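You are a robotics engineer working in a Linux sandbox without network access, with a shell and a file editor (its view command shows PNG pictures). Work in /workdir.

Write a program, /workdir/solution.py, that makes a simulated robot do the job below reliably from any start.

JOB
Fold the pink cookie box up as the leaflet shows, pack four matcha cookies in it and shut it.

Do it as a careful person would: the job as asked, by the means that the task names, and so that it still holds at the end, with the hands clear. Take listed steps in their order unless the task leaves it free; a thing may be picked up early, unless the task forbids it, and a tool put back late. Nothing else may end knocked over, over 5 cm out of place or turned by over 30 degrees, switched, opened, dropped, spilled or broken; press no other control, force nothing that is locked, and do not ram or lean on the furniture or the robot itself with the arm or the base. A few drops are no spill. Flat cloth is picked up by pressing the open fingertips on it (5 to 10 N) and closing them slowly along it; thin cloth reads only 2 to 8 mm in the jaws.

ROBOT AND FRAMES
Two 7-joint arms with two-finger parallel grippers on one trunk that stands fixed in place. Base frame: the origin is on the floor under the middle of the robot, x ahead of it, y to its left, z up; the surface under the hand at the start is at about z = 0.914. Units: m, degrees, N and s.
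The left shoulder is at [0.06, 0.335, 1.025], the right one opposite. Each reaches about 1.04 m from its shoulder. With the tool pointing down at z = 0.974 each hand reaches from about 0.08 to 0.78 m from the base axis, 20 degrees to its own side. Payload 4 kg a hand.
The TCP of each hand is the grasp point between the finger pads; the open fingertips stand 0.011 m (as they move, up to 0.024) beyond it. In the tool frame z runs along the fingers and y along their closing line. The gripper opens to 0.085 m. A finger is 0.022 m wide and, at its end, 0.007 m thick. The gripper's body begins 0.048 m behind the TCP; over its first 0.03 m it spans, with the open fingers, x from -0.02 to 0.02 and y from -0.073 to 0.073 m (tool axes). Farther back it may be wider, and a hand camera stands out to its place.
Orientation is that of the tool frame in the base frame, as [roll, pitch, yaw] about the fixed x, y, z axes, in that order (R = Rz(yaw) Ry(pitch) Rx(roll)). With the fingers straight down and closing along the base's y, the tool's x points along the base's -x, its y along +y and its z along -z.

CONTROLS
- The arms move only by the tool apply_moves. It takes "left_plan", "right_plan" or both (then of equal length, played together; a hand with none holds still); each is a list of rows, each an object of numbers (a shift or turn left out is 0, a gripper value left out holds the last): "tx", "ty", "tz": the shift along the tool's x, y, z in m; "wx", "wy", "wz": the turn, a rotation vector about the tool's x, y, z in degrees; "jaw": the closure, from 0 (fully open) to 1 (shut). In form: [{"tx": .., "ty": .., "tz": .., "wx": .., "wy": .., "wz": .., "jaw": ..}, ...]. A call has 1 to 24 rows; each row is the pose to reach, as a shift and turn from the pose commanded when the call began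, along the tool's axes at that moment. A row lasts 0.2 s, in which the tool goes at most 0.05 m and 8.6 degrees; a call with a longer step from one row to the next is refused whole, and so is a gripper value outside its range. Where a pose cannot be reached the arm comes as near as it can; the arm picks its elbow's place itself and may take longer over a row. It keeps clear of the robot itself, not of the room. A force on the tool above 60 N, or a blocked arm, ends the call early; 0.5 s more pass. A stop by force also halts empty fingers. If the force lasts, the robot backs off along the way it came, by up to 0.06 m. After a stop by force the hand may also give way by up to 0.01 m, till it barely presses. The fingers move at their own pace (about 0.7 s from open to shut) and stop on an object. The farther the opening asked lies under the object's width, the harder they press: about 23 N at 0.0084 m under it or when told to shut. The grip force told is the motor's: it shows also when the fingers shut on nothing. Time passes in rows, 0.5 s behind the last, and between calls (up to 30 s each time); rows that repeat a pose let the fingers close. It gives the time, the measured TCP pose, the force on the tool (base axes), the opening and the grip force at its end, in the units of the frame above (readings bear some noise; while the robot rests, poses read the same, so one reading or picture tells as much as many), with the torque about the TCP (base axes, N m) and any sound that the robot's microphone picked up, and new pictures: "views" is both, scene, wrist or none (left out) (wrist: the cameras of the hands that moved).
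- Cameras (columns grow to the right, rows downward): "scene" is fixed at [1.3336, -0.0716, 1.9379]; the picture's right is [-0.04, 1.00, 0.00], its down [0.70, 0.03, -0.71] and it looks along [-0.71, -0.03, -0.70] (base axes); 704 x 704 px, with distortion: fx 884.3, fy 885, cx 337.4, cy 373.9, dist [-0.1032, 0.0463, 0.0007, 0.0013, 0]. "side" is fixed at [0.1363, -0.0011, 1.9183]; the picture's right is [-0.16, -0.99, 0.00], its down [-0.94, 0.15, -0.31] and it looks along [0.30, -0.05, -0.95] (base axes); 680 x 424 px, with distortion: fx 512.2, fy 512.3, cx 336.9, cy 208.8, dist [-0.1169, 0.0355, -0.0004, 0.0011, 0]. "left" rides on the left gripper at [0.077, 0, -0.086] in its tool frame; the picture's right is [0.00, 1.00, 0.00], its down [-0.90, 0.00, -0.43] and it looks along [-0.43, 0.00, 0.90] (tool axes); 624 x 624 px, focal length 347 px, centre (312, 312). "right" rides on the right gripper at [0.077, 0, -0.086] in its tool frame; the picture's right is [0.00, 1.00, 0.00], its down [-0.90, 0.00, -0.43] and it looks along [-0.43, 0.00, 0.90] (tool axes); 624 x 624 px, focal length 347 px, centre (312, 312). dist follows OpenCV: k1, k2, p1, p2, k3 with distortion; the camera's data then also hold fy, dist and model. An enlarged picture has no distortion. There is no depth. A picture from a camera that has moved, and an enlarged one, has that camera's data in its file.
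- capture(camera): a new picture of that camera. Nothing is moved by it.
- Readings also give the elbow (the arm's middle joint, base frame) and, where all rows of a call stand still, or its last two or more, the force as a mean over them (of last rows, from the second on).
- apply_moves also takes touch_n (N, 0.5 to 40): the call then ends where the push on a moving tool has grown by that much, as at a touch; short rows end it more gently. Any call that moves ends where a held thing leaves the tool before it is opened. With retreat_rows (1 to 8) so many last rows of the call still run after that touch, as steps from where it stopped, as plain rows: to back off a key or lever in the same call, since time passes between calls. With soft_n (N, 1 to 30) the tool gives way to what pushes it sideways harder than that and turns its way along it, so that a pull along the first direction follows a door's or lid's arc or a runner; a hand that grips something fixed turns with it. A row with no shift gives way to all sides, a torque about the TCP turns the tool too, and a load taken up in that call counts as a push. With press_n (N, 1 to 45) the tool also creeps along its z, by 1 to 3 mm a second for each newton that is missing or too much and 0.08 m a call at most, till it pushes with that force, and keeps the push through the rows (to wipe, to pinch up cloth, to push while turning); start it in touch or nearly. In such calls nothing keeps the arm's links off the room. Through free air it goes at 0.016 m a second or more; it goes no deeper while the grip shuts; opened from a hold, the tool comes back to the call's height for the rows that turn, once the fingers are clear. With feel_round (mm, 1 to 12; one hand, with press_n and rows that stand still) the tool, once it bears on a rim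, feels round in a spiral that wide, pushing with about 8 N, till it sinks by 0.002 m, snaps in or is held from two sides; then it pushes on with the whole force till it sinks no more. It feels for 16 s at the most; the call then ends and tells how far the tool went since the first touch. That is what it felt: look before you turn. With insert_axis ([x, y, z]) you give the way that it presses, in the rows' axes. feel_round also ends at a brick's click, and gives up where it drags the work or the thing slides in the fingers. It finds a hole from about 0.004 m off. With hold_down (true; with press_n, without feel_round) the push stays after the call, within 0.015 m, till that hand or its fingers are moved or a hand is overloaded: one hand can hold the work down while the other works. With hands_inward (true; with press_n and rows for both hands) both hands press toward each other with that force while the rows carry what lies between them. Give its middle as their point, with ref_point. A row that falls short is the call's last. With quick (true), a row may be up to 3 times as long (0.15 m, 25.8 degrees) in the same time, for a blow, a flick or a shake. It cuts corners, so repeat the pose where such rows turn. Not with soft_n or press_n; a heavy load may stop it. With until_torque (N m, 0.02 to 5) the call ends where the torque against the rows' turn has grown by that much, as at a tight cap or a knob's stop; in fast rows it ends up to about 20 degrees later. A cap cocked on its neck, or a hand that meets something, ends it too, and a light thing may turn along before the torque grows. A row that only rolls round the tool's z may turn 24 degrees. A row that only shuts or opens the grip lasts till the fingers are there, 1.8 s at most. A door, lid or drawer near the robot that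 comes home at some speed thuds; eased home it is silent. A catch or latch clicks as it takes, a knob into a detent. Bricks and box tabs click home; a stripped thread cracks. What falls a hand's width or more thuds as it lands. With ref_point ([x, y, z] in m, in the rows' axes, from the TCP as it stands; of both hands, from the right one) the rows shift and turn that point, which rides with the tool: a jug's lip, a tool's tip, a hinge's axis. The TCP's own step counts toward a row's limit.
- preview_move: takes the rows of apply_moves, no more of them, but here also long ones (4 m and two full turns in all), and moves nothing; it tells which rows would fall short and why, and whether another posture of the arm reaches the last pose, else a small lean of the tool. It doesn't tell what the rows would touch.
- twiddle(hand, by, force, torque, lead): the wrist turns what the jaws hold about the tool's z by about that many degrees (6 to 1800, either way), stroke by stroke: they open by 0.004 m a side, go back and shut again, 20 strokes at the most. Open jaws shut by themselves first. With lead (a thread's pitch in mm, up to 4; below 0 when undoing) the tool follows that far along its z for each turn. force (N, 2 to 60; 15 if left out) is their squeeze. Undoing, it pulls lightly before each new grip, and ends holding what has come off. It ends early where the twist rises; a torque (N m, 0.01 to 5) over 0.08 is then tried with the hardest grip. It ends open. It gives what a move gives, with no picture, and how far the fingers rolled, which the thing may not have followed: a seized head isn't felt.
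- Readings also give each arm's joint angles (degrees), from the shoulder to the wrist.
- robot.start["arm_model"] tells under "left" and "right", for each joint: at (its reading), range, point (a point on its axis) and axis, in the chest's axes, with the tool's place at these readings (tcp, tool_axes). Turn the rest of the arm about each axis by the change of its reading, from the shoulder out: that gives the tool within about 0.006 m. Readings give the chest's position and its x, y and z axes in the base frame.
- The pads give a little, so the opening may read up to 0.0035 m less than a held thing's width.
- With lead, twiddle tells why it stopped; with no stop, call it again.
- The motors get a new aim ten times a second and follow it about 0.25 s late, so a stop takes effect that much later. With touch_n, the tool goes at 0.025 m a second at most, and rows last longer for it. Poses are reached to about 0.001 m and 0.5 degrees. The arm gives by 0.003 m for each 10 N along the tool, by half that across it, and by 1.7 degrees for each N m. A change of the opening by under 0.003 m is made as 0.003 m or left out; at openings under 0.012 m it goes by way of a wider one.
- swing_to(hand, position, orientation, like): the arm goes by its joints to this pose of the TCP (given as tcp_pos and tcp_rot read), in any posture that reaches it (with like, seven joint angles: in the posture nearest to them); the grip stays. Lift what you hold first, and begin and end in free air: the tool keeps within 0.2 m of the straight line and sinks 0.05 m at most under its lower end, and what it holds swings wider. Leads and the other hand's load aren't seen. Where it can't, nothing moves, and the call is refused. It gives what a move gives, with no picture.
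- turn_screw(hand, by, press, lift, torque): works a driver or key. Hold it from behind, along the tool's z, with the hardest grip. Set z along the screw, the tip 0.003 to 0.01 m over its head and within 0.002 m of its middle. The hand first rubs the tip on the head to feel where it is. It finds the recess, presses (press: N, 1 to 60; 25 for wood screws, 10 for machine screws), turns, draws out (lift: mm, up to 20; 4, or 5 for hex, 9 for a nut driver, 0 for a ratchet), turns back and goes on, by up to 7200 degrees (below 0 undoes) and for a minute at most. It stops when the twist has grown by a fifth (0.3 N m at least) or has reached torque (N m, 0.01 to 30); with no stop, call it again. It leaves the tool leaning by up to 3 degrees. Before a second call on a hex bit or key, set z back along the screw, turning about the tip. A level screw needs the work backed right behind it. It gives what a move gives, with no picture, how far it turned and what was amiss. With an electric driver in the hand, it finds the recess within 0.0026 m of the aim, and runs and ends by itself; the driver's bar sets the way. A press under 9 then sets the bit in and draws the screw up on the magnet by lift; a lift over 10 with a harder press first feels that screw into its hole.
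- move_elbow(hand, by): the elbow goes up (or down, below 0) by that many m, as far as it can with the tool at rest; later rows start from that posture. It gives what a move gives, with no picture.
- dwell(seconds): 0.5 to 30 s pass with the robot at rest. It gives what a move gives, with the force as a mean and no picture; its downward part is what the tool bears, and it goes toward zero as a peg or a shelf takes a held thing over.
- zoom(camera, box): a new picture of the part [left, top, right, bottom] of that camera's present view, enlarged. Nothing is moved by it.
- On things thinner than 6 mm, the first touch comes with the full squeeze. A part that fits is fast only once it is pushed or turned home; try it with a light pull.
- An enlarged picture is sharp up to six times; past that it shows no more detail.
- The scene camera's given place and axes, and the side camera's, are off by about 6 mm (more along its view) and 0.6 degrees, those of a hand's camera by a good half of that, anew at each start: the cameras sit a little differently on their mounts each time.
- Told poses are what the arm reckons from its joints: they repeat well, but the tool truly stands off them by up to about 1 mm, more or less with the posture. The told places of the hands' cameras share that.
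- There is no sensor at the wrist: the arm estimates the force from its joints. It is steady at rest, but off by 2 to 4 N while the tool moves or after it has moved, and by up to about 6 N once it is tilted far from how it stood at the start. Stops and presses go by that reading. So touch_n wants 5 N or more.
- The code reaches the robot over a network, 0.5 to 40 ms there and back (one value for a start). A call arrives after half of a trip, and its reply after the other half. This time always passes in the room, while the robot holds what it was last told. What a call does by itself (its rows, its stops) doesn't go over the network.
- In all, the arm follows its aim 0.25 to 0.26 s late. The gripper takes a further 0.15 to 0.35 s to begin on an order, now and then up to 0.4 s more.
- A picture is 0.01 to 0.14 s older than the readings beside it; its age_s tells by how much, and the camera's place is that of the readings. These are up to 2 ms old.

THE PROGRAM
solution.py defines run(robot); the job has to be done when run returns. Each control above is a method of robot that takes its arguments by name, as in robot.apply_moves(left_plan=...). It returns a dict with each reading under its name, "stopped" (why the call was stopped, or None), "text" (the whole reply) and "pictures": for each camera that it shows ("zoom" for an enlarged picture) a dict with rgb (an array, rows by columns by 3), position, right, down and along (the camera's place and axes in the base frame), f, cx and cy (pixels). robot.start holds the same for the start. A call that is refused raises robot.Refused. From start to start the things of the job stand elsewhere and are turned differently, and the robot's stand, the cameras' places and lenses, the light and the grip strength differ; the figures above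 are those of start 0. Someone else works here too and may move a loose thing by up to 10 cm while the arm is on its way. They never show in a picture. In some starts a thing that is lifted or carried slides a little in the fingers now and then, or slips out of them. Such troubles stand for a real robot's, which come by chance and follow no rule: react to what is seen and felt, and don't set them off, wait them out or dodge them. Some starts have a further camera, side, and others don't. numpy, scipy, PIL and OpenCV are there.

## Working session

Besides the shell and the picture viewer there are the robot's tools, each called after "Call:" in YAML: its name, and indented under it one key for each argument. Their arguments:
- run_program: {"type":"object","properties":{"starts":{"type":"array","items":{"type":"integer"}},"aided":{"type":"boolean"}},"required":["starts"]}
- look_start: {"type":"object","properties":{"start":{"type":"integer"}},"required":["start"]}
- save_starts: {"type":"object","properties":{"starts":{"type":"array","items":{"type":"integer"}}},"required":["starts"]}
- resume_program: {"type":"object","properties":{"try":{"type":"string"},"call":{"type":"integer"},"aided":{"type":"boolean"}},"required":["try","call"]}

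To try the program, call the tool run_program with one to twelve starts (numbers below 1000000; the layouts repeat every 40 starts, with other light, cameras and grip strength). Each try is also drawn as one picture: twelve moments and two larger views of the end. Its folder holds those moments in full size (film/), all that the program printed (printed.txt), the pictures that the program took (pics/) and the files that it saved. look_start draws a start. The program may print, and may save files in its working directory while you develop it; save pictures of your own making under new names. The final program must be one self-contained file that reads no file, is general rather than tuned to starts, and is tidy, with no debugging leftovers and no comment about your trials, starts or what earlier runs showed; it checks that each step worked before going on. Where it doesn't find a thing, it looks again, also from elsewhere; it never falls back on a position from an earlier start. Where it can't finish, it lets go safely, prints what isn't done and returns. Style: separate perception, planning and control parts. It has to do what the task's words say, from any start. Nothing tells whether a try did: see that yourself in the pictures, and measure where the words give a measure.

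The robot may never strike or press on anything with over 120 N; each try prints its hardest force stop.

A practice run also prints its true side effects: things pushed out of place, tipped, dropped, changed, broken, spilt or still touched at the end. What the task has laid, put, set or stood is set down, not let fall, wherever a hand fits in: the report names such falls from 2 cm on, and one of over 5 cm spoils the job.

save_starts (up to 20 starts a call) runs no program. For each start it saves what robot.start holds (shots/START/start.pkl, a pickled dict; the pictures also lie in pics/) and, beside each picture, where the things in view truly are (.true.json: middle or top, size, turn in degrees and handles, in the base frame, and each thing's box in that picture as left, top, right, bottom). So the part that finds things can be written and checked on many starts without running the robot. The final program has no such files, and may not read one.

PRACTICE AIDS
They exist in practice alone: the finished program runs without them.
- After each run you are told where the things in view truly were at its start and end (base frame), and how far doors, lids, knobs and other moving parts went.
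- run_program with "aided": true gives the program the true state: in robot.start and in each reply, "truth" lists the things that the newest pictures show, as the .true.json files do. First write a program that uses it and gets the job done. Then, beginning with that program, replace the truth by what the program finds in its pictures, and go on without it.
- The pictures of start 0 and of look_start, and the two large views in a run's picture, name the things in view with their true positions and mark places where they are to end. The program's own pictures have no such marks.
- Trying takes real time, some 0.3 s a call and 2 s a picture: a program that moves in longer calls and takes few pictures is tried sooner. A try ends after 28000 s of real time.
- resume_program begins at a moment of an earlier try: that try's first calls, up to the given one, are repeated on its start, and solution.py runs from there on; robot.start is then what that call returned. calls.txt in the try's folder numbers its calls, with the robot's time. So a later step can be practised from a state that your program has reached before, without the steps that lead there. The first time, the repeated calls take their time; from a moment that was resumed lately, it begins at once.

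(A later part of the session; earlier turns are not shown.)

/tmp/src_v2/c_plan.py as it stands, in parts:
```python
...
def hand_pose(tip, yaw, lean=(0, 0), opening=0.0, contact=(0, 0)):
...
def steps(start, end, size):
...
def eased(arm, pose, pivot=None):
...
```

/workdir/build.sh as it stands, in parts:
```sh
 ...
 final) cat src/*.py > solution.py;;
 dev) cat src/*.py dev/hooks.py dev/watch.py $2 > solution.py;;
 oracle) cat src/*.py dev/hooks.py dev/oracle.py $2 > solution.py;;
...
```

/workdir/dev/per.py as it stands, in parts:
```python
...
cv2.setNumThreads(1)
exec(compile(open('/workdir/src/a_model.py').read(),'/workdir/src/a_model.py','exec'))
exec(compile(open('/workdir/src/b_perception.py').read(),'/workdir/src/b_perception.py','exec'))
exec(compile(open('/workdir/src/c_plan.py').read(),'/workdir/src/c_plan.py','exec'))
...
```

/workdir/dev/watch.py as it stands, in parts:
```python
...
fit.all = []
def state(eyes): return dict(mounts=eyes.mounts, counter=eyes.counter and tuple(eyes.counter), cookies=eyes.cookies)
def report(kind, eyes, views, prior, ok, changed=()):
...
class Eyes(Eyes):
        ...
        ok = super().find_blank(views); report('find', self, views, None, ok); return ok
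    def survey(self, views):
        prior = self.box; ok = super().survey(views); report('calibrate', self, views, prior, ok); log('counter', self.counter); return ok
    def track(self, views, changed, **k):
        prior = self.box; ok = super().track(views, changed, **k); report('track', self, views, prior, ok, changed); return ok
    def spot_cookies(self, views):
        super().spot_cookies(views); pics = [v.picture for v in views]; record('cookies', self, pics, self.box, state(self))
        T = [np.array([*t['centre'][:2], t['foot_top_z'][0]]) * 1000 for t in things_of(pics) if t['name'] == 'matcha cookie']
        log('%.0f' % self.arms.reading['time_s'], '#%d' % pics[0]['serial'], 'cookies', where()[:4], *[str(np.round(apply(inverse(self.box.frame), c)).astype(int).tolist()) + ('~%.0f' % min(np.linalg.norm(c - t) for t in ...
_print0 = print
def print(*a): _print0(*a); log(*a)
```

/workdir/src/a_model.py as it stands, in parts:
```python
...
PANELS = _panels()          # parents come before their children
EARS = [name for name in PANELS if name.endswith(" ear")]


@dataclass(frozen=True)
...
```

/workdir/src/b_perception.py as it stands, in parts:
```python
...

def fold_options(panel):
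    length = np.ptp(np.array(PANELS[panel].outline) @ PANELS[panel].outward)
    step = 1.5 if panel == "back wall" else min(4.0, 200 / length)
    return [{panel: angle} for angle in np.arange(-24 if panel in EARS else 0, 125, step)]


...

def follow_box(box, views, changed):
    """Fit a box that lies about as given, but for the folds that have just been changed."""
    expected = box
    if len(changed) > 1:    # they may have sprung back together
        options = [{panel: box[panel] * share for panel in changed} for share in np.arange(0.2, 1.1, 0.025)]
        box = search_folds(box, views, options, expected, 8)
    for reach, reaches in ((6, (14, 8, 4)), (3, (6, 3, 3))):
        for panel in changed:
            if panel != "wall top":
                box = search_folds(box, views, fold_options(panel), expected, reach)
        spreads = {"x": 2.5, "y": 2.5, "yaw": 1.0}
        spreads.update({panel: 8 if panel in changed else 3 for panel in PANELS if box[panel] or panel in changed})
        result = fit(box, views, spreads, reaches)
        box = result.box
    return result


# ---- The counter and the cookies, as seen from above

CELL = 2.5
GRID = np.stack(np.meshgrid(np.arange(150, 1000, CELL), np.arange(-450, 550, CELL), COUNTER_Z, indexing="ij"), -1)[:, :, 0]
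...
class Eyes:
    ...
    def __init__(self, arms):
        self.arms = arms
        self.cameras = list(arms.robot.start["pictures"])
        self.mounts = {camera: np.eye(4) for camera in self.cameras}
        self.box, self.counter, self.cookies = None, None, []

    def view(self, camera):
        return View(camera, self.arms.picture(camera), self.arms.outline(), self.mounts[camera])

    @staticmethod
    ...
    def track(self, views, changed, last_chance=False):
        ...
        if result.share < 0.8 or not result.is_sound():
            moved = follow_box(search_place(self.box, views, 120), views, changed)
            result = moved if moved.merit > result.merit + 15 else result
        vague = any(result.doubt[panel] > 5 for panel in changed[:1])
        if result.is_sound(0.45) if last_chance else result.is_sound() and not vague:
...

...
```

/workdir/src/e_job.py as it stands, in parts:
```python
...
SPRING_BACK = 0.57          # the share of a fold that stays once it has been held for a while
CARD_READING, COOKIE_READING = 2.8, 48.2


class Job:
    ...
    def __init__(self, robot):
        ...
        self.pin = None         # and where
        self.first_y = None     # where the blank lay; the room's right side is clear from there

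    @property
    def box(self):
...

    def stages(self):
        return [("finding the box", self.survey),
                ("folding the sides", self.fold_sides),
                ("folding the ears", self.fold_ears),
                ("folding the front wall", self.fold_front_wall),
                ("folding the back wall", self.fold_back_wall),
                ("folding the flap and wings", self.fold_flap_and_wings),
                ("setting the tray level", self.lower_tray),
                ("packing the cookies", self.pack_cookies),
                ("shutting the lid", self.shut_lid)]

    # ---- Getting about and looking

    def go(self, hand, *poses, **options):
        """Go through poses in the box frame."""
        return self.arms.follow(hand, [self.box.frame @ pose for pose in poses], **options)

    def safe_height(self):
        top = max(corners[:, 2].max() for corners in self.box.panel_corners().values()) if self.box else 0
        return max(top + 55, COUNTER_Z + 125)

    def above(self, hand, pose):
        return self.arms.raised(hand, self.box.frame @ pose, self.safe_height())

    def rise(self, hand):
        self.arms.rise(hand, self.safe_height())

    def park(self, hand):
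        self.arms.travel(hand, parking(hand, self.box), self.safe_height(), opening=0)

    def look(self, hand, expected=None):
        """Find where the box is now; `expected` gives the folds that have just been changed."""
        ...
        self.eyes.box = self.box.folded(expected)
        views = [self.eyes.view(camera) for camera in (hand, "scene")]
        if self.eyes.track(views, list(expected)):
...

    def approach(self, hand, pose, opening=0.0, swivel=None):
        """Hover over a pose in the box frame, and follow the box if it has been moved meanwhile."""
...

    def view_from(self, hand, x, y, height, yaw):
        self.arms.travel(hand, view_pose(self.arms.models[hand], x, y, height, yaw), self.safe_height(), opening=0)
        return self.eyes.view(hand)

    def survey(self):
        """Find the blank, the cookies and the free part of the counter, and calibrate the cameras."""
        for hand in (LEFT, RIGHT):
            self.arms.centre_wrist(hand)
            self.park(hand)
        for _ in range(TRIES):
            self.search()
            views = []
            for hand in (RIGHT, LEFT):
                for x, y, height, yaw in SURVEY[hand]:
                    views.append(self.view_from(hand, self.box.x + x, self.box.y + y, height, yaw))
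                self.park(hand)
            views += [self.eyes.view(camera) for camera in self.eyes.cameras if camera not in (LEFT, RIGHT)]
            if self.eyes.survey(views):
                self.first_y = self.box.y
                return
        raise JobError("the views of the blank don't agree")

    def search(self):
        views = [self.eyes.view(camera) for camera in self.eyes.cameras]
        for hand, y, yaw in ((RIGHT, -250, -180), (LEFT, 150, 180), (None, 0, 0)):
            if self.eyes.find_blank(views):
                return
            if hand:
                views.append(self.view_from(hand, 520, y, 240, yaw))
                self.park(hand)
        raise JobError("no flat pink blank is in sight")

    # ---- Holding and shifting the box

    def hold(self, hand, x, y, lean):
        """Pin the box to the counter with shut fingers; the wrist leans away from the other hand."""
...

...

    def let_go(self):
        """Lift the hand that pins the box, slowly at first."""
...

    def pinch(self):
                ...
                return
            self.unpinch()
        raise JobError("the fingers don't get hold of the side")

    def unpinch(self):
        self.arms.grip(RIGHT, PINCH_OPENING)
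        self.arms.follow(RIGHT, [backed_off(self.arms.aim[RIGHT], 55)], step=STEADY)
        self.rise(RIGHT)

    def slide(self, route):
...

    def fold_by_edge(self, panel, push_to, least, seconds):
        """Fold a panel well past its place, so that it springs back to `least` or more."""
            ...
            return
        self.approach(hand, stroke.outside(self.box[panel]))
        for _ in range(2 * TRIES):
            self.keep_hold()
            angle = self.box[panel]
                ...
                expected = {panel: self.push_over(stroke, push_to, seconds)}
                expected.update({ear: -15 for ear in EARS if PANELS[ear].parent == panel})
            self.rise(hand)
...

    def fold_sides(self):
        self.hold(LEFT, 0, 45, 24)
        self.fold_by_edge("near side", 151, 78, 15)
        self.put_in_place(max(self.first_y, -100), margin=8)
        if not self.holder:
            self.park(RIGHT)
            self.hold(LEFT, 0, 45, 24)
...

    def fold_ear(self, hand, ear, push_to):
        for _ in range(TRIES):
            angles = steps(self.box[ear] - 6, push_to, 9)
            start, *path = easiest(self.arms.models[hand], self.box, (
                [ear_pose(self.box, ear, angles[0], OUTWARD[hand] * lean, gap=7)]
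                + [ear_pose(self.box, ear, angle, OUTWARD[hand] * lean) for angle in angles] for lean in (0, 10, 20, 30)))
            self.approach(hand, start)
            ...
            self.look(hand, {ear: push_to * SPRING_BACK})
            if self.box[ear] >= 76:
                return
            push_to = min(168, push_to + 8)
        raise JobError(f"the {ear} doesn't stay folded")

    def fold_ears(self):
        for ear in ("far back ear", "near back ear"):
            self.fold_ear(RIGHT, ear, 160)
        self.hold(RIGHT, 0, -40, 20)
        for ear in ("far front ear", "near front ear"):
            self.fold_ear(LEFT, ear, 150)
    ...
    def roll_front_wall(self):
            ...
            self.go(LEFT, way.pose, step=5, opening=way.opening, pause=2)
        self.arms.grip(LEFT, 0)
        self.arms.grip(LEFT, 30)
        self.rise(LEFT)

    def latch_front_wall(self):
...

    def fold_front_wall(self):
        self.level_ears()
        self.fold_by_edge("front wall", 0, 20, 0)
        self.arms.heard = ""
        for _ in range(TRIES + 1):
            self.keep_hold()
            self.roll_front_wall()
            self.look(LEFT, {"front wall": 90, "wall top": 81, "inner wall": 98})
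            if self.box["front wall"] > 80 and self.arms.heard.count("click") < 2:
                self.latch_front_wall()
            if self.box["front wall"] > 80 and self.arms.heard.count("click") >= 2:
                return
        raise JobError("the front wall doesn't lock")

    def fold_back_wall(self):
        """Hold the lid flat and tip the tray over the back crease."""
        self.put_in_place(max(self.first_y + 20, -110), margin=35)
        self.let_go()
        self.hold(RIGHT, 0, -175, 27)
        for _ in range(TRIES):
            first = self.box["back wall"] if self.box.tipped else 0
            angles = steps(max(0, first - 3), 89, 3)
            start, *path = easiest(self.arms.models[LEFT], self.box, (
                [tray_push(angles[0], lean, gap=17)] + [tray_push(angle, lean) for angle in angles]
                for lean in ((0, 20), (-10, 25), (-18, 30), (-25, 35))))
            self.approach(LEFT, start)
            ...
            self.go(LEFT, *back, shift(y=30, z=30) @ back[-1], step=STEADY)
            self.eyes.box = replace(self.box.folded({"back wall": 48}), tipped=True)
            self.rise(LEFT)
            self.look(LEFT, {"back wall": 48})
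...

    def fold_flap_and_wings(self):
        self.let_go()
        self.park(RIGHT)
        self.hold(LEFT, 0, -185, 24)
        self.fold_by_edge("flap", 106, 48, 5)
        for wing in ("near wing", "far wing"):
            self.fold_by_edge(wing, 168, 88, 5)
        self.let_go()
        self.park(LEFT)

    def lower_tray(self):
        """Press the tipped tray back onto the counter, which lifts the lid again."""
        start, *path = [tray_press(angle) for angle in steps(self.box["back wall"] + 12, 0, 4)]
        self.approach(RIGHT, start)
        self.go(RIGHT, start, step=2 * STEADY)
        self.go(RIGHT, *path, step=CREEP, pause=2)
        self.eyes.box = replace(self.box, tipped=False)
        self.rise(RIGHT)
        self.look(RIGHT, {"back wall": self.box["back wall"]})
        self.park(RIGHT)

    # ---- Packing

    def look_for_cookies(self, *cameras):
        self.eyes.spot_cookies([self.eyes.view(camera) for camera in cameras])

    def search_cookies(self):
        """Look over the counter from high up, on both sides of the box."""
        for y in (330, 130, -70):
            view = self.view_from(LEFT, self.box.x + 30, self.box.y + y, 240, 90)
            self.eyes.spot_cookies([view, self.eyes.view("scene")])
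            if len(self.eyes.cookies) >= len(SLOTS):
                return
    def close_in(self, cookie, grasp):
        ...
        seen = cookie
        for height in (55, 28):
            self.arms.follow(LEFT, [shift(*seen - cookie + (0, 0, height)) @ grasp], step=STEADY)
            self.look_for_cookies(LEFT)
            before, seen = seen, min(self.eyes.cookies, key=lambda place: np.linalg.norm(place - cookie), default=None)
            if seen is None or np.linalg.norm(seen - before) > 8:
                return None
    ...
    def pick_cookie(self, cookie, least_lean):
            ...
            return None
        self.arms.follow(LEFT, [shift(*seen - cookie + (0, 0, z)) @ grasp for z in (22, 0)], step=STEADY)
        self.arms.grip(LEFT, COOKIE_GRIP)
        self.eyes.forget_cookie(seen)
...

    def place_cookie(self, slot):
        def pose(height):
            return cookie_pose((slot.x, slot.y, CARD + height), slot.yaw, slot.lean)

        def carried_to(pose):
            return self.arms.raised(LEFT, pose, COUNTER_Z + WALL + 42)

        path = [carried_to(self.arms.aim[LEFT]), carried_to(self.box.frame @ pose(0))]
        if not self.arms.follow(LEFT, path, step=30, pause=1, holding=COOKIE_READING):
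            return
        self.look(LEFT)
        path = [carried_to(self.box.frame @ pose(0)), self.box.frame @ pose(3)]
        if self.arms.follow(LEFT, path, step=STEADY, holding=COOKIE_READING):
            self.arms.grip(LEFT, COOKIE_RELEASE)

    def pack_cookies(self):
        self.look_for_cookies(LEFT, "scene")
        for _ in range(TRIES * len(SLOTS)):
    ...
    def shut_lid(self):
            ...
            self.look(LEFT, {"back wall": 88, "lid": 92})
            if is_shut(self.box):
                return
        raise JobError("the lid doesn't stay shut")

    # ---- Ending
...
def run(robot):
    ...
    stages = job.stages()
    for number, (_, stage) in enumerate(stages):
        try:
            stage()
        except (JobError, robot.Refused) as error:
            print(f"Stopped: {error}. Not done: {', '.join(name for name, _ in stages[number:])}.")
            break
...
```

```bash
cd /workdir && cat > resume.py <<'E'
import sys,glob,pickle,subprocess,numpy as np
# resume.py run time holder(l/r/-) [pin] <<code
d=sorted(glob.glob('runs/%s*'%sys.argv[1]),key=len)[0]; t0=float(sys.argv[2]); holder=sys.argv[3]; code=sys.stdin.read()
calls=[l.split() for l in open(d+'/calls.txt')]; call=max(int(c[0]) for c in calls if float(c[1])<=t0+.05)
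L=[];f=open(d+'/looks.pkl','rb')
while True:
    try: L.append(pickle.load(f))
    except EOFError: break
L=[x for x in L if x['t']<=t0+.05]
box=[x['result'] for x in L if x['result']][-1]; box={k:(float(v) if k in 'x y yaw'.split() else {a:float(b) for a,b in v.items()} if k=='folds' else v) for k,v in box.items()}
st=[x['extra'] for x in L if isinstance(x['extra'],dict) and 'mounts' in x['extra']][-1]
n=int(d.split('start')[1])%40
am=[x['extra'] for x in L if x['kind']=='model']; am=am[-1] if am else pickle.load(open('shots/%d/start.pkl'%n,'rb'))['arm_model']
first_y=[x['result'] for x in L if x['result']][0]['y']
pin=eval(sys.argv[4]) if len(sys.argv)>4 else (0,45,24)
open('dev/extra.py','w').write('''
def run(robot):
    robot.start.setdefault('arm_model', %r); robot.start['pictures'] = dict.fromkeys(%r)
    job = Job(robot); e = job.eyes; e.box = Box(**%r); e.cookies = [np.array(c) for c in %r]; e.counter = Counter(*%r); job.holder = %r
    job.first_y = %r; job.pin = %r; e.mounts = {k: np.array(v) for k, v in %r.items()}; e.fixed = %r; A = job.arms
    record('model', e, [], None, robot.start['arm_model']); record('state', e, [], None, state(e))
    try:
%s
    except JobError as error: log('JobError', error)
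'''%(am,list(st['mounts']),box,[c.tolist() for c in st['cookies']],tuple(map(float,st['counter'])),{'l':'left','r':'right'}.get(holder),float(first_y),pin,{k:v.tolist() for k,v in st['mounts'].items()},st.get('fixed',['scene']),'\n'.join('        '+l for l in code.strip('\n').split('\n'))))
subprocess.run(['./build.sh','dev','dev/extra.py']); print(d.split('/')[1],call,calls[call-1])
E
python3 - <<'E'
from ed2 import *
p='src/b_perception.py'
sub(p,[('''def fold_options(panel):
    length = np.ptp(np.array(PANELS[panel].outline) @ PANELS[panel].outward)
    step = 1.5 if panel == "back wall" else min(4.0, 200 / length)
    return [{panel: angle} for angle in np.arange(-24 if panel in EARS else 0, 125, step)]
''','''def fold_options(panel, middle=0.0, reach=125.0):
    length = np.ptp(np.array(PANELS[panel].outline) @ PANELS[panel].outward)
    step = 1.5 if panel == "back wall" else min(4.0, 200 / length)
    angles = middle + step * np.arange(-(reach // step), reach // step + 1)
    return [{panel: angle} for angle in angles if angle >= (-24 if panel in EARS else 0)]
''')])
between(p,'def follow_box(','# ---- The counter and','''def follow_box(box, views, changed):
    """Fit a box that lies about as given, but for the folds that have just been changed."""
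    expected = box
    folded = [panel for panel in PANELS if box[panel] or panel in changed]
    spreads = {"x": 2.5, "y": 2.5, "yaw": 1.0, **{panel: 8 if panel in changed else 3 for panel in folded}}
    if len(changed) > 1:    # they may have sprung back together
        options = [{panel: box[panel] * share for panel in changed} for share in np.arange(0.2, 1.1, 0.025)]
        box = search_folds(box, views, options, expected, 8)
    for panel in changed:
        if panel not in DOUBLE_WALL:
            box = search_folds(box, views, fold_options(panel), expected, 6)
    result = fit(box, views, spreads, (14, 8, 4))
    box = result.box
    for panel in folded if result.share < 0.9 else changed:
        if panel not in DOUBLE_WALL:
            box = search_folds(box, views, fold_options(panel, box[panel], 25), expected, 3)
    return fit(box, views, spreads, (6, 3, 3))


''')
sub(p,[('''        self.cameras = list(arms.robot.start["pictures"])
        self.mounts = {camera: np.eye(4) for camera in self.cameras}
        self.box, self.counter, self.cookies = None, None, []

    def view(self, camera):
        return View(camera, self.arms.picture(camera), self.arms.outline(), self.mounts[camera])
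''','''        self.mounts = {camera: np.eye(4) for camera in arms.robot.start["pictures"]}
        self.fixed = [camera for camera in self.mounts if camera not in (LEFT, RIGHT)]
        self.box, self.counter, self.cookies = None, None, []

    def views(self, *cameras):
        return [View(camera, self.arms.picture(camera), self.arms.outline(), self.mounts[camera]) for camera in cameras]
''')])
between(p,'    def survey(self, views):','    def track(','''    def survey(self, views):
        """Find where the cameras sit from views all round the blank, and then the counter and the cookies."""
        def seen(view):
            return len(contour(panel_poses(self.box), view).rims)

        clearest = [max((view for view in views if view.camera == camera), key=seen) for camera in self.fixed]
        clearest = [view for view in clearest if seen(view) > 80]
        result = self._fit_blank(self.box, [view for view in views if view.on_hand] + clearest, (24, 16, 10, 6, 4, 3, 3))
        if not result.is_sound() or np.any(result.matched < 0.5 * result.expected - 15):
            return False
        self.box, self.mounts, self.fixed = result.box, result.mounts, [view.camera for view in clearest]
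        self.counter = find_counter(result.views, self.box)
        self.spot_cookies(result.views)
        return True

''')
sub('src/a_model.py',[('''EARS = [name for name in PANELS if name.endswith(" ear")]
''','''EARS = [name for name in PANELS if name.endswith(" ear")]
DOUBLE_WALL = ["wall top", "inner wall"]
''')])
p='src/e_job.py'
between(p,'        views = [self.eyes.view(camera) for camera in (hand, "scene")]','    def approach(','''        views = self.eyes.views(hand, *self.eyes.fixed)
        if self.eyes.track(views, list(expected)):
            return
        pose = self.arms.aim[hand]
        self.arms.rise(hand, pose[2, 3] + 90)
        views += self.eyes.views(LEFT, RIGHT, *self.eyes.fixed)
        self.arms.follow(hand, [pose])
        if not self.eyes.track(views, list(expected), last_chance=True):
            raise JobError("the box can't be made out")

''')
between(p,'    def view_from(','    # ---- Holding and shifting','''    def view_from(self, hand, x, y, height, yaw):
        self.arms.travel(hand, view_pose(self.arms.models[hand], x, y, height, yaw), self.safe_height(), opening=0)
        return self.eyes.views(hand, *self.eyes.fixed)

    def survey(self):
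        """Find the blank, the cookies and the free part of the counter, and calibrate the cameras."""
        views = self.eyes.views(LEFT, RIGHT, *self.eyes.fixed)
        for hand in (LEFT, RIGHT):
            self.arms.centre_wrist(hand)
            self.park(hand)
        for _ in range(TRIES):
            self.search(views)
            views = [view for view in views if not view.on_hand] + self.eyes.views(*self.eyes.fixed)
            for hand in (RIGHT, LEFT):
                for x, y, height, yaw in SURVEY[hand]:
                    views += self.view_from(hand, self.box.x + x, self.box.y + y, height, yaw)
                self.park(hand)
            if self.eyes.survey(views):
                self.first_y = self.box.y
                return
            views = self.eyes.views(*self.eyes.fixed)
        raise JobError("the views of the blank don't agree")

    def search(self, views):
        """Find the blank in the views, or else from over the counter."""
        for hand, y, yaw in ((RIGHT, -250, -180), (LEFT, 150, 180), (None, 0, 0)):
            if self.eyes.find_blank(views):
                return
            if hand:
                views = views + self.view_from(hand, 520, y, 240, yaw)
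                self.park(hand)
        raise JobError("no flat pink blank is in sight")

''')
sub(p,[('''        self.arms.grip(LEFT, 0)
        self.arms.grip(LEFT, 30)
''','''        self.arms.grip(LEFT, 0)
        self.arms.follow(LEFT, [shift(z=-9) @ self.arms.aim[LEFT]], step=1.5)     # draws the tabs into their slots
        self.arms.grip(LEFT, 30)
'''),
('''    def look_for_cookies(self, *cameras):
        self.eyes.spot_cookies([self.eyes.view(camera) for camera in cameras])
''','''    def look_for_cookies(self):
        self.eyes.spot_cookies(self.eyes.views(LEFT, *self.eyes.fixed))
'''),
('''            view = self.view_from(LEFT, self.box.x + 30, self.box.y + y, 240, 90)
            self.eyes.spot_cookies([view, self.eyes.view("scene")])
''','''            self.eyes.spot_cookies(self.view_from(LEFT, self.box.x + 30, self.box.y + y, 240, 90))
'''),
('self.look_for_cookies(LEFT, "scene")','self.look_for_cookies()'),
('self.look_for_cookies(LEFT)','self.eyes.spot_cookies(self.eyes.views(LEFT))')])
sub('dev/watch.py',[("cookies=eyes.cookies)","cookies=eyes.cookies, fixed=eyes.fixed)"),("log('counter', self.counter)","log('counter', *self.counter or (), self.fixed); record('model', self, [], None, self.arms.robot.start['arm_model'])")])
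E
python3 resume.py 054_start0 368.7 r '(0,-40,20)' <<'E'
for k in range(6):
    A.follow(LEFT, [shift(z=-1.5) @ A.aim[LEFT]], pause=1); 
    if k % 2: e.track(e.views('scene', 'right'), ['front wall', 'wall top', 'inner wall']) if k > 9 else log([(t['name'][16:], t['now']) for t in A.picture('scene')['truth'] if 'wall' in t['name']])
A.grip(LEFT, 30); job.rise(LEFT); job.look(LEFT, {"front wall": 90, "wall top": 81, "inner wall": 98})
job.latch_front_wall(); job.look(LEFT, {"front wall": 90, "wall top": 90, "inner wall": 90})
E
```

```text
1841 solution.py
054_start0 215 ['215', '368.7', 's', 'apply_moves']
```

Call:
resume_program:
  try: "054_start0"
  call: 215
  aided: true

```text
start 0: the program ran to its end; ended at 384 s after 19 calls; force stops 0; side effects: cookie box is still touched; picture: runs/055_start0/film.png
truly, at the start (base frame, m): pink cookie box middle [0.445, -0.122, 0.915], turned -153.0 degrees; matcha cookie middle [0.443, 0.211, 0.923], turned -16.0 degrees; pink cookie box inside top [0.446, -0.124, 0.917], turned -153.0 degrees; matcha cookie middle [0.627, 0.112, 0.923], turned 112.0 degrees; matcha cookie middle [0.365, 0.103, 0.923], turned -78.0 degrees; matcha cookie middle [0.538, 0.09, 0.923], turned 72.0 degrees; pink cookie box right back ear middle [0.403, -0.263, 0.915], turned to 0.0 degrees (shut 90.0, open 0.0); pink cookie box right side middle [0.354, -0.168, 0.915], turned to -0.0 degrees (shut 90.0, open 0.0); pink cookie box back wall middle [0.493, -0.218, 0.915], turned to -0.0 degrees (shut 90.0, open 0.0); pink cookie box right lid wing middle [0.459, -0.352, 0.915], turned to 0.0 degrees (shut 90.0, open 0.0); pink cookie box lid middle [0.539, -0.308, 0.915], turned to 0.0 degrees (shut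 90.0, open 0.0); pink cookie box right front ear middle [0.306, -0.072, 0.915], turned to -0.0 degrees (shut 90.0, open 0.0); pink cookie box left back ear middle [0.584, -0.171, 0.915], turned to 0.0 degrees (shut 90.0, open 0.0); pink cookie box left side middle [0.536, -0.076, 0.915], turned to -0.0 degrees (shut 90.0, open 0.0); pink cookie box front wall middle [0.397, -0.027, 0.915], turned to -0.0 degrees (shut 90.0, open 0.0); pink cookie box inner wall middle [0.372, 0.023, 0.915], turned to 0.0 degrees (shut 90.0, open 0.0)
truly, at the end (base frame, m): pink cookie box middle [0.459, -0.13, 0.915], turned 179.0 degrees; matcha cookie middle [0.443, 0.211, 0.923], turned -16.0 degrees; pink cookie box inside top [0.459, -0.132, 0.917], turned 179.0 degrees; matcha cookie middle [0.627, 0.112, 0.923], turned 112.0 degrees; matcha cookie middle [0.365, 0.103, 0.923], turned -78.0 degrees; matcha cookie middle [0.538, 0.09, 0.923], turned 72.0 degrees; pink cookie box right back ear middle [0.409, -0.206, 0.941], turned to 92.2 degrees (shut 90.0, open 0.0); pink cookie box wall top middle [0.46, -0.051, 0.966], turned to 89.0 degrees (shut 90.0, open 0.0); pink cookie box left back ear middle [0.506, -0.208, 0.941], turned to 91.1 degrees (shut 90.0, open 0.0); pink cookie box back wall middle [0.457, -0.237, 0.916], turned to 0.4 degrees (shut 90.0, open 0.0); pink cookie box inner wall middle [0.46, -0.055, 0.941], turned to 90.2 degrees (shut 90.0, open 0.0); pink cookie box front wall middle [0.46, -0.048, 0.941], turned to 89.4 degrees (shut 90.0, open 0.0); pink cookie box right side middle [0.382, -0.129, 0.941], turned to 89.3 degrees (shut 90.0, open 0.0); pink cookie box left side middle [0.536, -0.131, 0.941], turned to 89.2 degrees (shut 90.0, open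 0.0); pink cookie box left front ear middle [0.507, -0.052, 0.941], turned to 89.6 degrees (shut 90.0, open 0.0); pink cookie box right front ear middle [0.412, -0.051, 0.941], turned to 89.6 degrees (shut 90.0, open 0.0)
truly, parts that move: pink cookie box right back ear turns from 90 (shut) to 0 (open) degrees: 0 at the start, -26.9 to 157.8 on the way, 92.2 at the end; pink cookie box right side turns from 90 (shut) to 0 (open) degrees: -0 at the start, -0 to 145.8 on the way, 89.3 at the end; pink cookie box back wall turns from 90 (shut) to 0 (open) degrees: -0 at the start, -0.2 to 0.5 on the way, 0.4 at the end; pink cookie box right lid wing turns from 90 (shut) to 0 (open) degrees: 0 at the start, 0 to 0 on the way, 0 at the end; pink cookie box lid turns from 90 (shut) to 0 (open) degrees: 0 at the start, -0.3 to 0.1 on the way, -0.3 at the end; pink cookie box right front ear turns from 90 (shut) to 0 (open) degrees: -0 at the start, -26.9 to 150.1 on the way, 89.6 at the end; pink cookie box left back ear turns from 90 (shut) to 0 (open) degrees: 0 at the start, -26.9 to 156.9 on the way, 91.1 at the end; pink cookie box left side turns from 90 (shut) to 0 (open) degrees: -0 at the start, -0 to 145.8 on the way, 89.2 at the end
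```

```bash
cd /workdir && cat runs/055*/log.txt | cut -c1-200; python3 tr.py 055 360 400 l | cut -c1-100
```

```text
[('wall top', 69.7), ('inner wall', 110.3), ('front wall', 90.0), ('back wall', 0.4)]
[('wall top', 70.0), ('inner wall', 110.0), ('front wall', 90.0), ('back wall', 0.4)]
[('wall top', 70.4), ('inner wall', 109.7), ('front wall', 90.0), ('back wall', 0.4)]
378 #4  OK (460 -129 -1.3) err 1.6 1.1 -0.5 0.96 [112, 211]  fw=92/90 wt=82/75 iw=98/104 ns=91/90
   ! 383 latch_front_wall click, click
384 #6  OK (460 -130 -1.4) err 1.5 0.3 -0.6 0.95 [74, 205]  fw=91/89 wt=90/89 iw=90/90
369.6  L 0.2 79.7 19.0 F[-1, 1, -6] o9.6 g22.2
370.5  L 0.3 79.7 19.0 F[-1, 2, -2] o9.6 g22.9
371.5  L 0.4 79.7 19.0 F[-1, 3, -2] o9.6 g22.7
372.4  L 0.4 79.7 19.0 F[-2, 4, 4] o9.1 g22.6
373.3  L 0.4 79.7 19.0 F[-2, 4, 3] o9.1 g22.4
374.2  L 0.5 79.6 18.9 F[-3, 4, 4] o9.1 g22.5
376.8  L 0.2 79.6 19.7 F[2, 1, 0] o30.4 g0.0
377.9 rise L -0.6 79.3 107.4 F[1, 0, 0] o30.4 g0.1
379.6 latch_front_wall L -0.2 74.5 104.5 F[1, 0, -1] o0.0 g17.4
380.5 latch_front_wall L -0.7 75.0 57.2 F[1, 0, 0] o0.0 g16.0
382.6 latch_front_wall L 0.1 73.6 53.6 F[-2, 4, 22] o0.0 g16.8
383.5 rise L 0.1 73.8 86.6 F[1, 0, 0] o0.0 g16.3
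```

```bash
cd /workdir && python3 resume.py 054_start0 368.7 r '(0,-40,20)' <<'E'
for k in range(5):
    A.follow(LEFT, [shift(z=-5) @ A.aim[LEFT]], step=2, pause=1); 
    log([(t['name'][16:], t['now']) for t in A.picture('scene')['truth'] if 'wall' in t['name']])
A.grip(LEFT, 30); job.rise(LEFT); job.look(LEFT, {"front wall": 90, "wall top": 81, "inner wall": 98})
job.latch_front_wall(); job.look(LEFT, {"front wall": 90, "wall top": 90, "inner wall": 90})
E
```

```text
1841 solution.py
054_start0 215 ['215', '368.7', 's', 'apply_moves']
```

Call:
resume_program:
  try: "054_start0"
  call: 215
  aided: true

```text
start 0: the program ran to its end; ended at 385 s after 20 calls; force stops 0; side effects: cookie box is still touched; picture: runs/056_start0/film.png
truly, at the start (base frame, m): pink cookie box middle [0.445, -0.122, 0.915], turned -153.0 degrees; matcha cookie middle [0.443, 0.211, 0.923], turned -16.0 degrees; pink cookie box inside top [0.446, -0.124, 0.917], turned -153.0 degrees; matcha cookie middle [0.627, 0.112, 0.923], turned 112.0 degrees; matcha cookie middle [0.365, 0.103, 0.923], turned -78.0 degrees; matcha cookie middle [0.538, 0.09, 0.923], turned 72.0 degrees; pink cookie box right back ear middle [0.403, -0.263, 0.915], turned to 0.0 degrees (shut 90.0, open 0.0); pink cookie box right side middle [0.354, -0.168, 0.915], turned to -0.0 degrees (shut 90.0, open 0.0); pink cookie box back wall middle [0.493, -0.218, 0.915], turned to -0.0 degrees (shut 90.0, open 0.0); pink cookie box right lid wing middle [0.459, -0.352, 0.915], turned to 0.0 degrees (shut 90.0, open 0.0); pink cookie box lid middle [0.539, -0.308, 0.915], turned to 0.0 degrees (shut 90.0, open 0.0); pink cookie box right front ear middle [0.306, -0.072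, 0.915], turned to -0.0 degrees (shut 90.0, open 0.0); pink cookie box left back ear middle [0.584, -0.171, 0.915], turned to 0.0 degrees (shut 90.0, open 0.0); pink cookie box left side middle [0.536, -0.076, 0.915], turned to -0.0 degrees (shut 90.0, open 0.0); pink cookie box front wall middle [0.397, -0.027, 0.915], turned to -0.0 degrees (shut 90.0, open 0.0); pink cookie box inner wall middle [0.372, 0.023, 0.915], turned to 0.0 degrees (shut 90.0, open 0.0)
truly, at the end (base frame, m): pink cookie box middle [0.459, -0.13, 0.915], turned 179.0 degrees; matcha cookie middle [0.443, 0.211, 0.923], turned -16.0 degrees; pink cookie box inside top [0.459, -0.132, 0.917], turned 179.0 degrees; matcha cookie middle [0.627, 0.112, 0.923], turned 112.0 degrees; matcha cookie middle [0.365, 0.103, 0.923], turned -78.0 degrees; matcha cookie middle [0.538, 0.09, 0.923], turned 72.0 degrees; pink cookie box right back ear middle [0.409, -0.206, 0.941], turned to 92.2 degrees (shut 90.0, open 0.0); pink cookie box wall top middle [0.46, -0.051, 0.966], turned to 84.6 degrees (shut 90.0, open 0.0); pink cookie box left back ear middle [0.506, -0.208, 0.941], turned to 91.1 degrees (shut 90.0, open 0.0); pink cookie box back wall middle [0.457, -0.237, 0.916], turned to 0.4 degrees (shut 90.0, open 0.0); pink cookie box inner wall middle [0.46, -0.055, 0.941], turned to 94.6 degrees (shut 90.0, open 0.0); pink cookie box front wall middle [0.46, -0.048, 0.941], turned to 89.4 degrees (shut 90.0, open 0.0); pink cookie box right side middle [0.382, -0.129, 0.941], turned to 89.5 degrees (shut 90.0, open 0.0); pink cookie box left side middle [0.536, -0.131, 0.941], turned to 89.5 degrees (shut 90.0, open 0.0); pink cookie box left front ear middle [0.507, -0.052, 0.941],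 turned to 89.6 degrees (shut 90.0, open 0.0); pink cookie box lid middle [0.456, -0.338, 0.916], turned to -0.5 degrees (shut 90.0, open 0.0)
truly, parts that move: pink cookie box right back ear turns from 90 (shut) to 0 (open) degrees: 0 at the start, 0 to 92.2 on the way, 92.2 at the end; pink cookie box right side turns from 90 (shut) to 0 (open) degrees: -0 at the start, -0 to 89.5 on the way, 89.5 at the end; pink cookie box back wall turns from 90 (shut) to 0 (open) degrees: -0 at the start, -0 to 0.5 on the way, 0.4 at the end; pink cookie box right lid wing turns from 90 (shut) to 0 (open) degrees: 0 at the start, 0 to 0 on the way, 0 at the end; pink cookie box lid turns from 90 (shut) to 0 (open) degrees: 0 at the start, -0.5 to 0 on the way, -0.5 at the end; pink cookie box right front ear turns from 90 (shut) to 0 (open) degrees: -0 at the start, -0 to -0 on the way, -0 at the end; pink cookie box left back ear turns from 90 (shut) to 0 (open) degrees: 0 at the start, 0 to 91.1 on the way, 91.1 at the end; pink cookie box left side turns from 90 (shut) to 0 (open) degrees: -0 at the start, -0 to 89.5 on the way, 89.5 at the end
```

```bash
cd /workdir && cat runs/056*/log.txt | cut -c1-200; python3 tr.py 056 360 400 l | cut -c1-100
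```

```text
[('wall top', 69.9), ('inner wall', 110.2), ('front wall', 90.0), ('back wall', 0.4)]
[('wall top', 70.1), ('inner wall', 110.0), ('front wall', 90.0), ('back wall', 0.4)]
[('wall top', 70.3), ('inner wall', 109.8), ('front wall', 90.0), ('back wall', 0.4)]
[('wall top', 71.4), ('inner wall', 108.8), ('front wall', 90.0), ('back wall', 0.4)]
   ! 375  click, click
[('wall top', 80.4), ('inner wall', 100.0), ('front wall', 90.0), ('back wall', 0.4)]
380 #6  OK (461 -128 -1.3) err 1.7 1.6 -0.5 0.97 [115, 211]  fw=91/90 wt=82/80 iw=98/99 ns=91/90
385 #8  OK (460 -130 -1.4) err 1.4 0.3 -0.6 0.94 [72, 202]  fw=91/89 wt=90/85 iw=90/95
370.0  L 0.1 79.8 19.0 F[-1, 3, 0] o9.6 g22.2
371.4  L 0.2 79.7 19.0 F[-3, 4, 6] o9.6 g22.6
372.7  L 0.3 79.7 18.9 F[-5, 6, 14] o9.6 g22.6
374.1  L 0.5 79.6 18.8 F[-6, 8, 22] o9.6 g22.6
375.4  L 0.6 79.3 17.6 F[-8, 9, 27] o9.6 g22.9
378.4  L 0.6 79.3 18.6 F[0, 1, 0] o30.4 g0.1
379.6 rise L -0.9 79.0 108.0 F[1, -1, 0] o30.4 g0.0
381.4 latch_front_wall L 0.2 74.1 104.4 F[1, -1, -1] o0.0 g18.3
382.3 latch_front_wall L -1.5 75.1 57.6 F[1, 0, -1] o0.0 g18.6
384.4 latch_front_wall L -0.2 73.9 53.8 F[-3, 1, 22] o0.0 g13.3
385.3 rise L -1.0 74.7 87.1 F[1, -1, 0] o0.0 g18.5
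```

```bash
cd /workdir && python3 - <<'E'
from ed2 import *
p='src/e_job.py'
sub(p,[('''        self.arms.follow(LEFT, [shift(z=-9) @ self.arms.aim[LEFT]], step=1.5)     # draws the tabs into their slots
''','''        self.arms.press(LEFT, (0, 0, -1), 27, [self.arms.aim[LEFT]] * 8)     # draws the tabs into their slots
'''),
('''CARD_READING, COOKIE_READING = 2.8, 48.2
''','''CARD_READING, COOKIE_READING = 2.8, 48.2                # the jaws' opening when they hold one
ON_BASE = {LEFT: (0, 45, 24), RIGHT: (0, -40, 20)}      # where a hand pins the box, and how it leans
ON_LID = {LEFT: (0, -185, 24), RIGHT: (0, -175, 27)}
'''),
('''        self.first_y = None     # where the blank lay; the room's right side is clear from there
''','''        self.first_y = None     # where the blank lay; the room's right side is clear from there
        self.grasp = None       # where the last cookie was taken
''')])
between(p,'    def stages(self):','    # ---- Getting about','''    def stages(self):
        """Each stage's name, its method and the folds that it changes. A stage skips what is already done."""
        return [("finding the box", self.survey, []),
                ("folding the sides", self.fold_sides, ["near side", "far side"]),
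                ("folding the ears", self.fold_ears, EARS),
                ("folding the front wall", self.fold_front_wall, ["front wall"] + DOUBLE_WALL),
                ("folding the back wall", self.fold_back_wall, ["back wall"]),
                ("folding the flap and wings", self.fold_flap_and_wings, ["flap", "near wing", "far wing"]),
                ("setting the tray level", self.lower_tray, ["back wall"]),
                ("packing the cookies", self.pack_cookies, []),
                ("shutting the lid", self.shut_lid, ["back wall", "lid", "flap"])]

    def attempt(self, stage, panels):
        """Do a stage; after a setback, take the hands away, look afresh and take it up again."""
        for tries_left in range(TRIES - 1, -1, -1):
            try:
                if tries_left < TRIES - 1:
                    self.start_afresh(panels)
                return stage()
            except (JobError, self.arms.robot.Refused):
                if not tries_left:
                    raise

    def start_afresh(self, panels):
        self.clear_hands()
        if self.eyes.counter:
            self.view_from(LEFT, self.box.x, self.box.y, 200, 180)
            self.look(LEFT, {panel: self.box[panel] for panel in panels})
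            self.park(LEFT)

''')
between(p,'    def hold(self','    def let_go(','''    def hold(self, hand, pin):
        """Pin the box to the counter with shut fingers; the wrist leans away from the other hand."""
        if (self.holder, self.pin) == (hand, pin):
            return
        if self.holder != OTHER[hand]:
            self.let_go()
            self.park(OTHER[hand])
        x, y, lean = pin
        upright = hand_pose((x, y, 9), 180, (0, OUTWARD[hand] * lean))
        pose = inverse(self.box.frame) @ eased(self.arms.models[hand], self.box.frame @ upright)
        self.approach(hand, pose)
        self.go(hand, pose, step=STEADY)
        self.arms.press(hand, (0, 0, -1), HOLD_FORCE, [self.arms.aim[hand]] * 9, hold_down=True)
        if self.arms.tip(hand)[2] > COUNTER_Z + 11:
            raise JobError("the fingers don't come down on the card")
        self.let_go()
        self.holder, self.pin = hand, pin

    def keep_hold(self):
        """Pin the box anew if the hold has given way or the box isn't under it as planned."""
        hand = self.holder
        place = apply(inverse(self.box.frame), self.arms.tip(hand))
        if self.arms.force(hand)[2] < HOLD_FORCE / 2 or np.linalg.norm(place[:2] - self.pin[:2]) > 20:
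            self.let_go()
            self.hold(hand, self.pin)

''')
sub(p,[('''    def fold_by_edge(self, panel, push_to, least, seconds):''','''    def fold_by_edge(self, panel, pins, push_to, least, seconds):'''),
('''            return
        self.approach(hand, stroke.outside(self.box[panel]))
''','''            return
        self.hold(OTHER[hand], pins[OTHER[hand]])
        self.approach(hand, stroke.outside(self.box[panel]))
''')])
between(p,'    def fold_sides(self','    def fold_ear(','''    def fold_sides(self):
        self.fold_by_edge("near side", ON_BASE, 151, 78, 15)
        self.put_in_place(max(self.first_y, -100), margin=8)
        self.fold_by_edge("far side", ON_BASE, 156, 78, 15)

''')
sub(p,[('''    def fold_ear(self, hand, ear, push_to):
        for _ in range(TRIES):
''','''    def fold_ear(self, hand, ear, push_to):
        for _ in range(TRIES):
            if self.box[ear] >= 76:
                return
            self.hold(OTHER[hand], ON_BASE[OTHER[hand]])
'''),
('''            if self.box[ear] >= 76:
                return
            push_to = min(168, push_to + 8)
        raise JobError(f"the {ear} doesn't stay folded")
''','''            push_to = min(168, push_to + 8)
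        if self.box[ear] < 76:
            raise JobError(f"the {ear} doesn't stay folded")
'''),
('''        self.hold(RIGHT, 0, -40, 20)
        for ear in''','''        for ear in''')])
between(p,'    def fold_front_wall(self','        for _ in range(TRIES):\n            first =','''    def fold_front_wall(self):
        self.hold(RIGHT, ON_BASE[RIGHT])
        if self.box["front wall"] < 20:
            self.level_ears()
            self.fold_by_edge("front wall", ON_BASE, 0, 20, 0)
        for _ in range(TRIES):
            if self.box["front wall"] < 80:
                self.arms.heard = ""
            self.keep_hold()
            if self.arms.heard.count("click") < 2:
                self.roll_front_wall()
                self.look(LEFT, {"front wall": 90, "wall top": 84, "inner wall": 95})
            if self.box["front wall"] > 80:
                self.latch_front_wall()
                if self.arms.heard.count("click") >= 2:
                    return
        raise JobError("the front wall doesn't lock")

    def fold_back_wall(self):
        """Hold the lid flat and tip the tray over the back crease."""
        if self.box["back wall"] < 10:
            self.put_in_place(max(self.first_y + 20, -110), margin=35)
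        self.hold(RIGHT, ON_LID[RIGHT])
        self.eyes.box = replace(self.box, tipped=True)
''')
sub(p,[('''            first = self.box["back wall"] if self.box.tipped else 0
            angles = steps(max(0, first - 3), 89, 3)''','''            angles = steps(max(0, self.box["back wall"] - 3), 89, 3)'''),
('''            self.eyes.box = replace(self.box.folded({"back wall": 48}), tipped=True)
''','''            self.eyes.box = self.box.folded({"back wall": 48})
''')])
between(p,'    def fold_flap_and_wings(self','    # ---- Packing','''    def fold_flap_and_wings(self):
        self.let_go()
        self.hold(LEFT, ON_LID[LEFT])
        self.eyes.box = replace(self.box, tipped=True)
        self.fold_by_edge("flap", ON_LID, 106, 48, 5)
        for wing in ("near wing", "far wing"):
            self.fold_by_edge(wing, ON_LID, 168, 88, 5)
        self.let_go()
        self.park(LEFT)

    def lower_tray(self):
        """Press the tipped tray back onto the counter, which lifts the lid again."""
        for _ in range(TRIES):
            start, *path = [tray_press(angle) for angle in steps(self.box["back wall"] + 12, 0, 4)]
            self.approach(RIGHT, start)
            if self.box.tipped:
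                self.go(RIGHT, start, step=2 * STEADY)
                self.go(RIGHT, *path, step=CREEP, pause=2)
                self.eyes.box = replace(self.box, tipped=False)
                self.rise(RIGHT)
                self.look(RIGHT, {"back wall": self.box["back wall"]})
            if not self.box.tipped:
                self.park(RIGHT)
                return
        raise JobError("the tray doesn't stay level")

''')
sub(p,[('''        for height in (55, 28):
''','''        for height, tolerance in ((55, 15), (28, 6)):
'''),('np.linalg.norm(seen - before) > 8:','np.linalg.norm(seen - before) > tolerance:'),
('''        self.arms.follow(LEFT, [shift(*seen - cookie + (0, 0, z)) @ grasp for z in (22, 0)], step=STEADY)
''','''        self.grasp = shift(*seen - cookie) @ grasp
        self.arms.follow(LEFT, [shift(z=22) @ self.grasp, self.grasp], step=STEADY)
'''),
('''        def carried_to(pose):
            return self.arms.raised(LEFT, pose, COUNTER_Z + WALL + 42)

        path = [carried_to(self.arms.aim[LEFT]), carried_to(self.box.frame @ pose(0))]
        if not self.arms.follow(LEFT, path, step=30, pause=1, holding=COOKIE_READING):
            return
        self.look(LEFT)
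        path = [carried_to(self.box.frame @ pose(0)), self.box.frame @ pose(3)]
        if self.arms.follow(LEFT, path, step=STEADY, holding=COOKIE_READING):
            self.arms.grip(LEFT, COOKIE_RELEASE)
''','''        if self.carry_cookie(self.box.frame @ pose):
            self.look(LEFT)
            self.set_cookie_down(self.box.frame @ pose)
'''),
('''    def place_cookie(self, slot):
        def pose(height):
            return cookie_pose((slot.x, slot.y, CARD + height), slot.yaw, slot.lean)

''','''    def carry_cookie(self, goal):
        """Take the held cookie to over a pose, just clear of the walls. False if it slips out."""
        path = [self.arms.raised(LEFT, pose, COUNTER_Z + WALL + 42) for pose in (self.arms.aim[LEFT], goal)]
        return self.arms.follow(LEFT, path, step=30, pause=1, holding=COOKIE_READING)

    def set_cookie_down(self, goal):
        if self.carry_cookie(goal) and self.arms.follow(LEFT, [goal], step=STEADY, holding=COOKIE_READING):
            self.arms.grip(LEFT, COOKIE_RELEASE)

    def place_cookie(self, slot):
        pose = cookie_pose((slot.x, slot.y, CARD + 3), slot.yaw, slot.lean)
'''),
('''        for _ in range(TRIES):
            self.bend_lid()
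''','''        for _ in range(TRIES):
            if is_shut(self.box):
                return
            self.bend_lid()
'''),
('''            if is_shut(self.box):
                return
        raise JobError("the lid doesn't stay shut")
''','''        if not is_shut(self.box):
            raise JobError("the lid doesn't stay shut")
'''),
('''            self.unpinch()
        for hand in (LEFT, RIGHT):
            self.park(hand)
''','''            self.unpinch()
        if self.grasp is not None and self.arms.holds(LEFT, COOKIE_READING):
            self.set_cookie_down(shift(z=3) @ self.grasp)
        for hand in (LEFT, RIGHT):
            self.rise(hand)
        for hand in (LEFT, RIGHT):
            self.park(hand)
'''),
('''    for number, (_, stage) in enumerate(stages):
        try:
            stage()
''','''    for number, (_, stage, panels) in enumerate(stages):
        try:
            job.attempt(stage, panels)
'''),("name for name, _ in stages","name for name, *_ in stages")])
p='src/b_perception.py'
sub(p,[('''            moved = follow_box(search_place(self.box, views, 120), views, changed)
            result = moved if moved.merit > result.merit + 15 else result
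''','''            guesses = [search_place(self.box, views, 120)]
            if 10 < self.box["back wall"] < 70:
                guesses.append(replace(self.box, tipped=not self.box.tipped))
            other = max((follow_box(guess, views, changed) for guess in guesses), key=lambda each: each.merit)
            result = other if other.merit > result.merit + 15 else result
''')])
open('dev/watch.py','a').write('''_JobError0 = JobError.__init__
def _err(self, *a): Exception.__init__(self, *a); log('!!! JobError', where(), *a)
JobError.__init__ = _err
''')
E
./build.sh dev
```

```text
1874 solution.py
```

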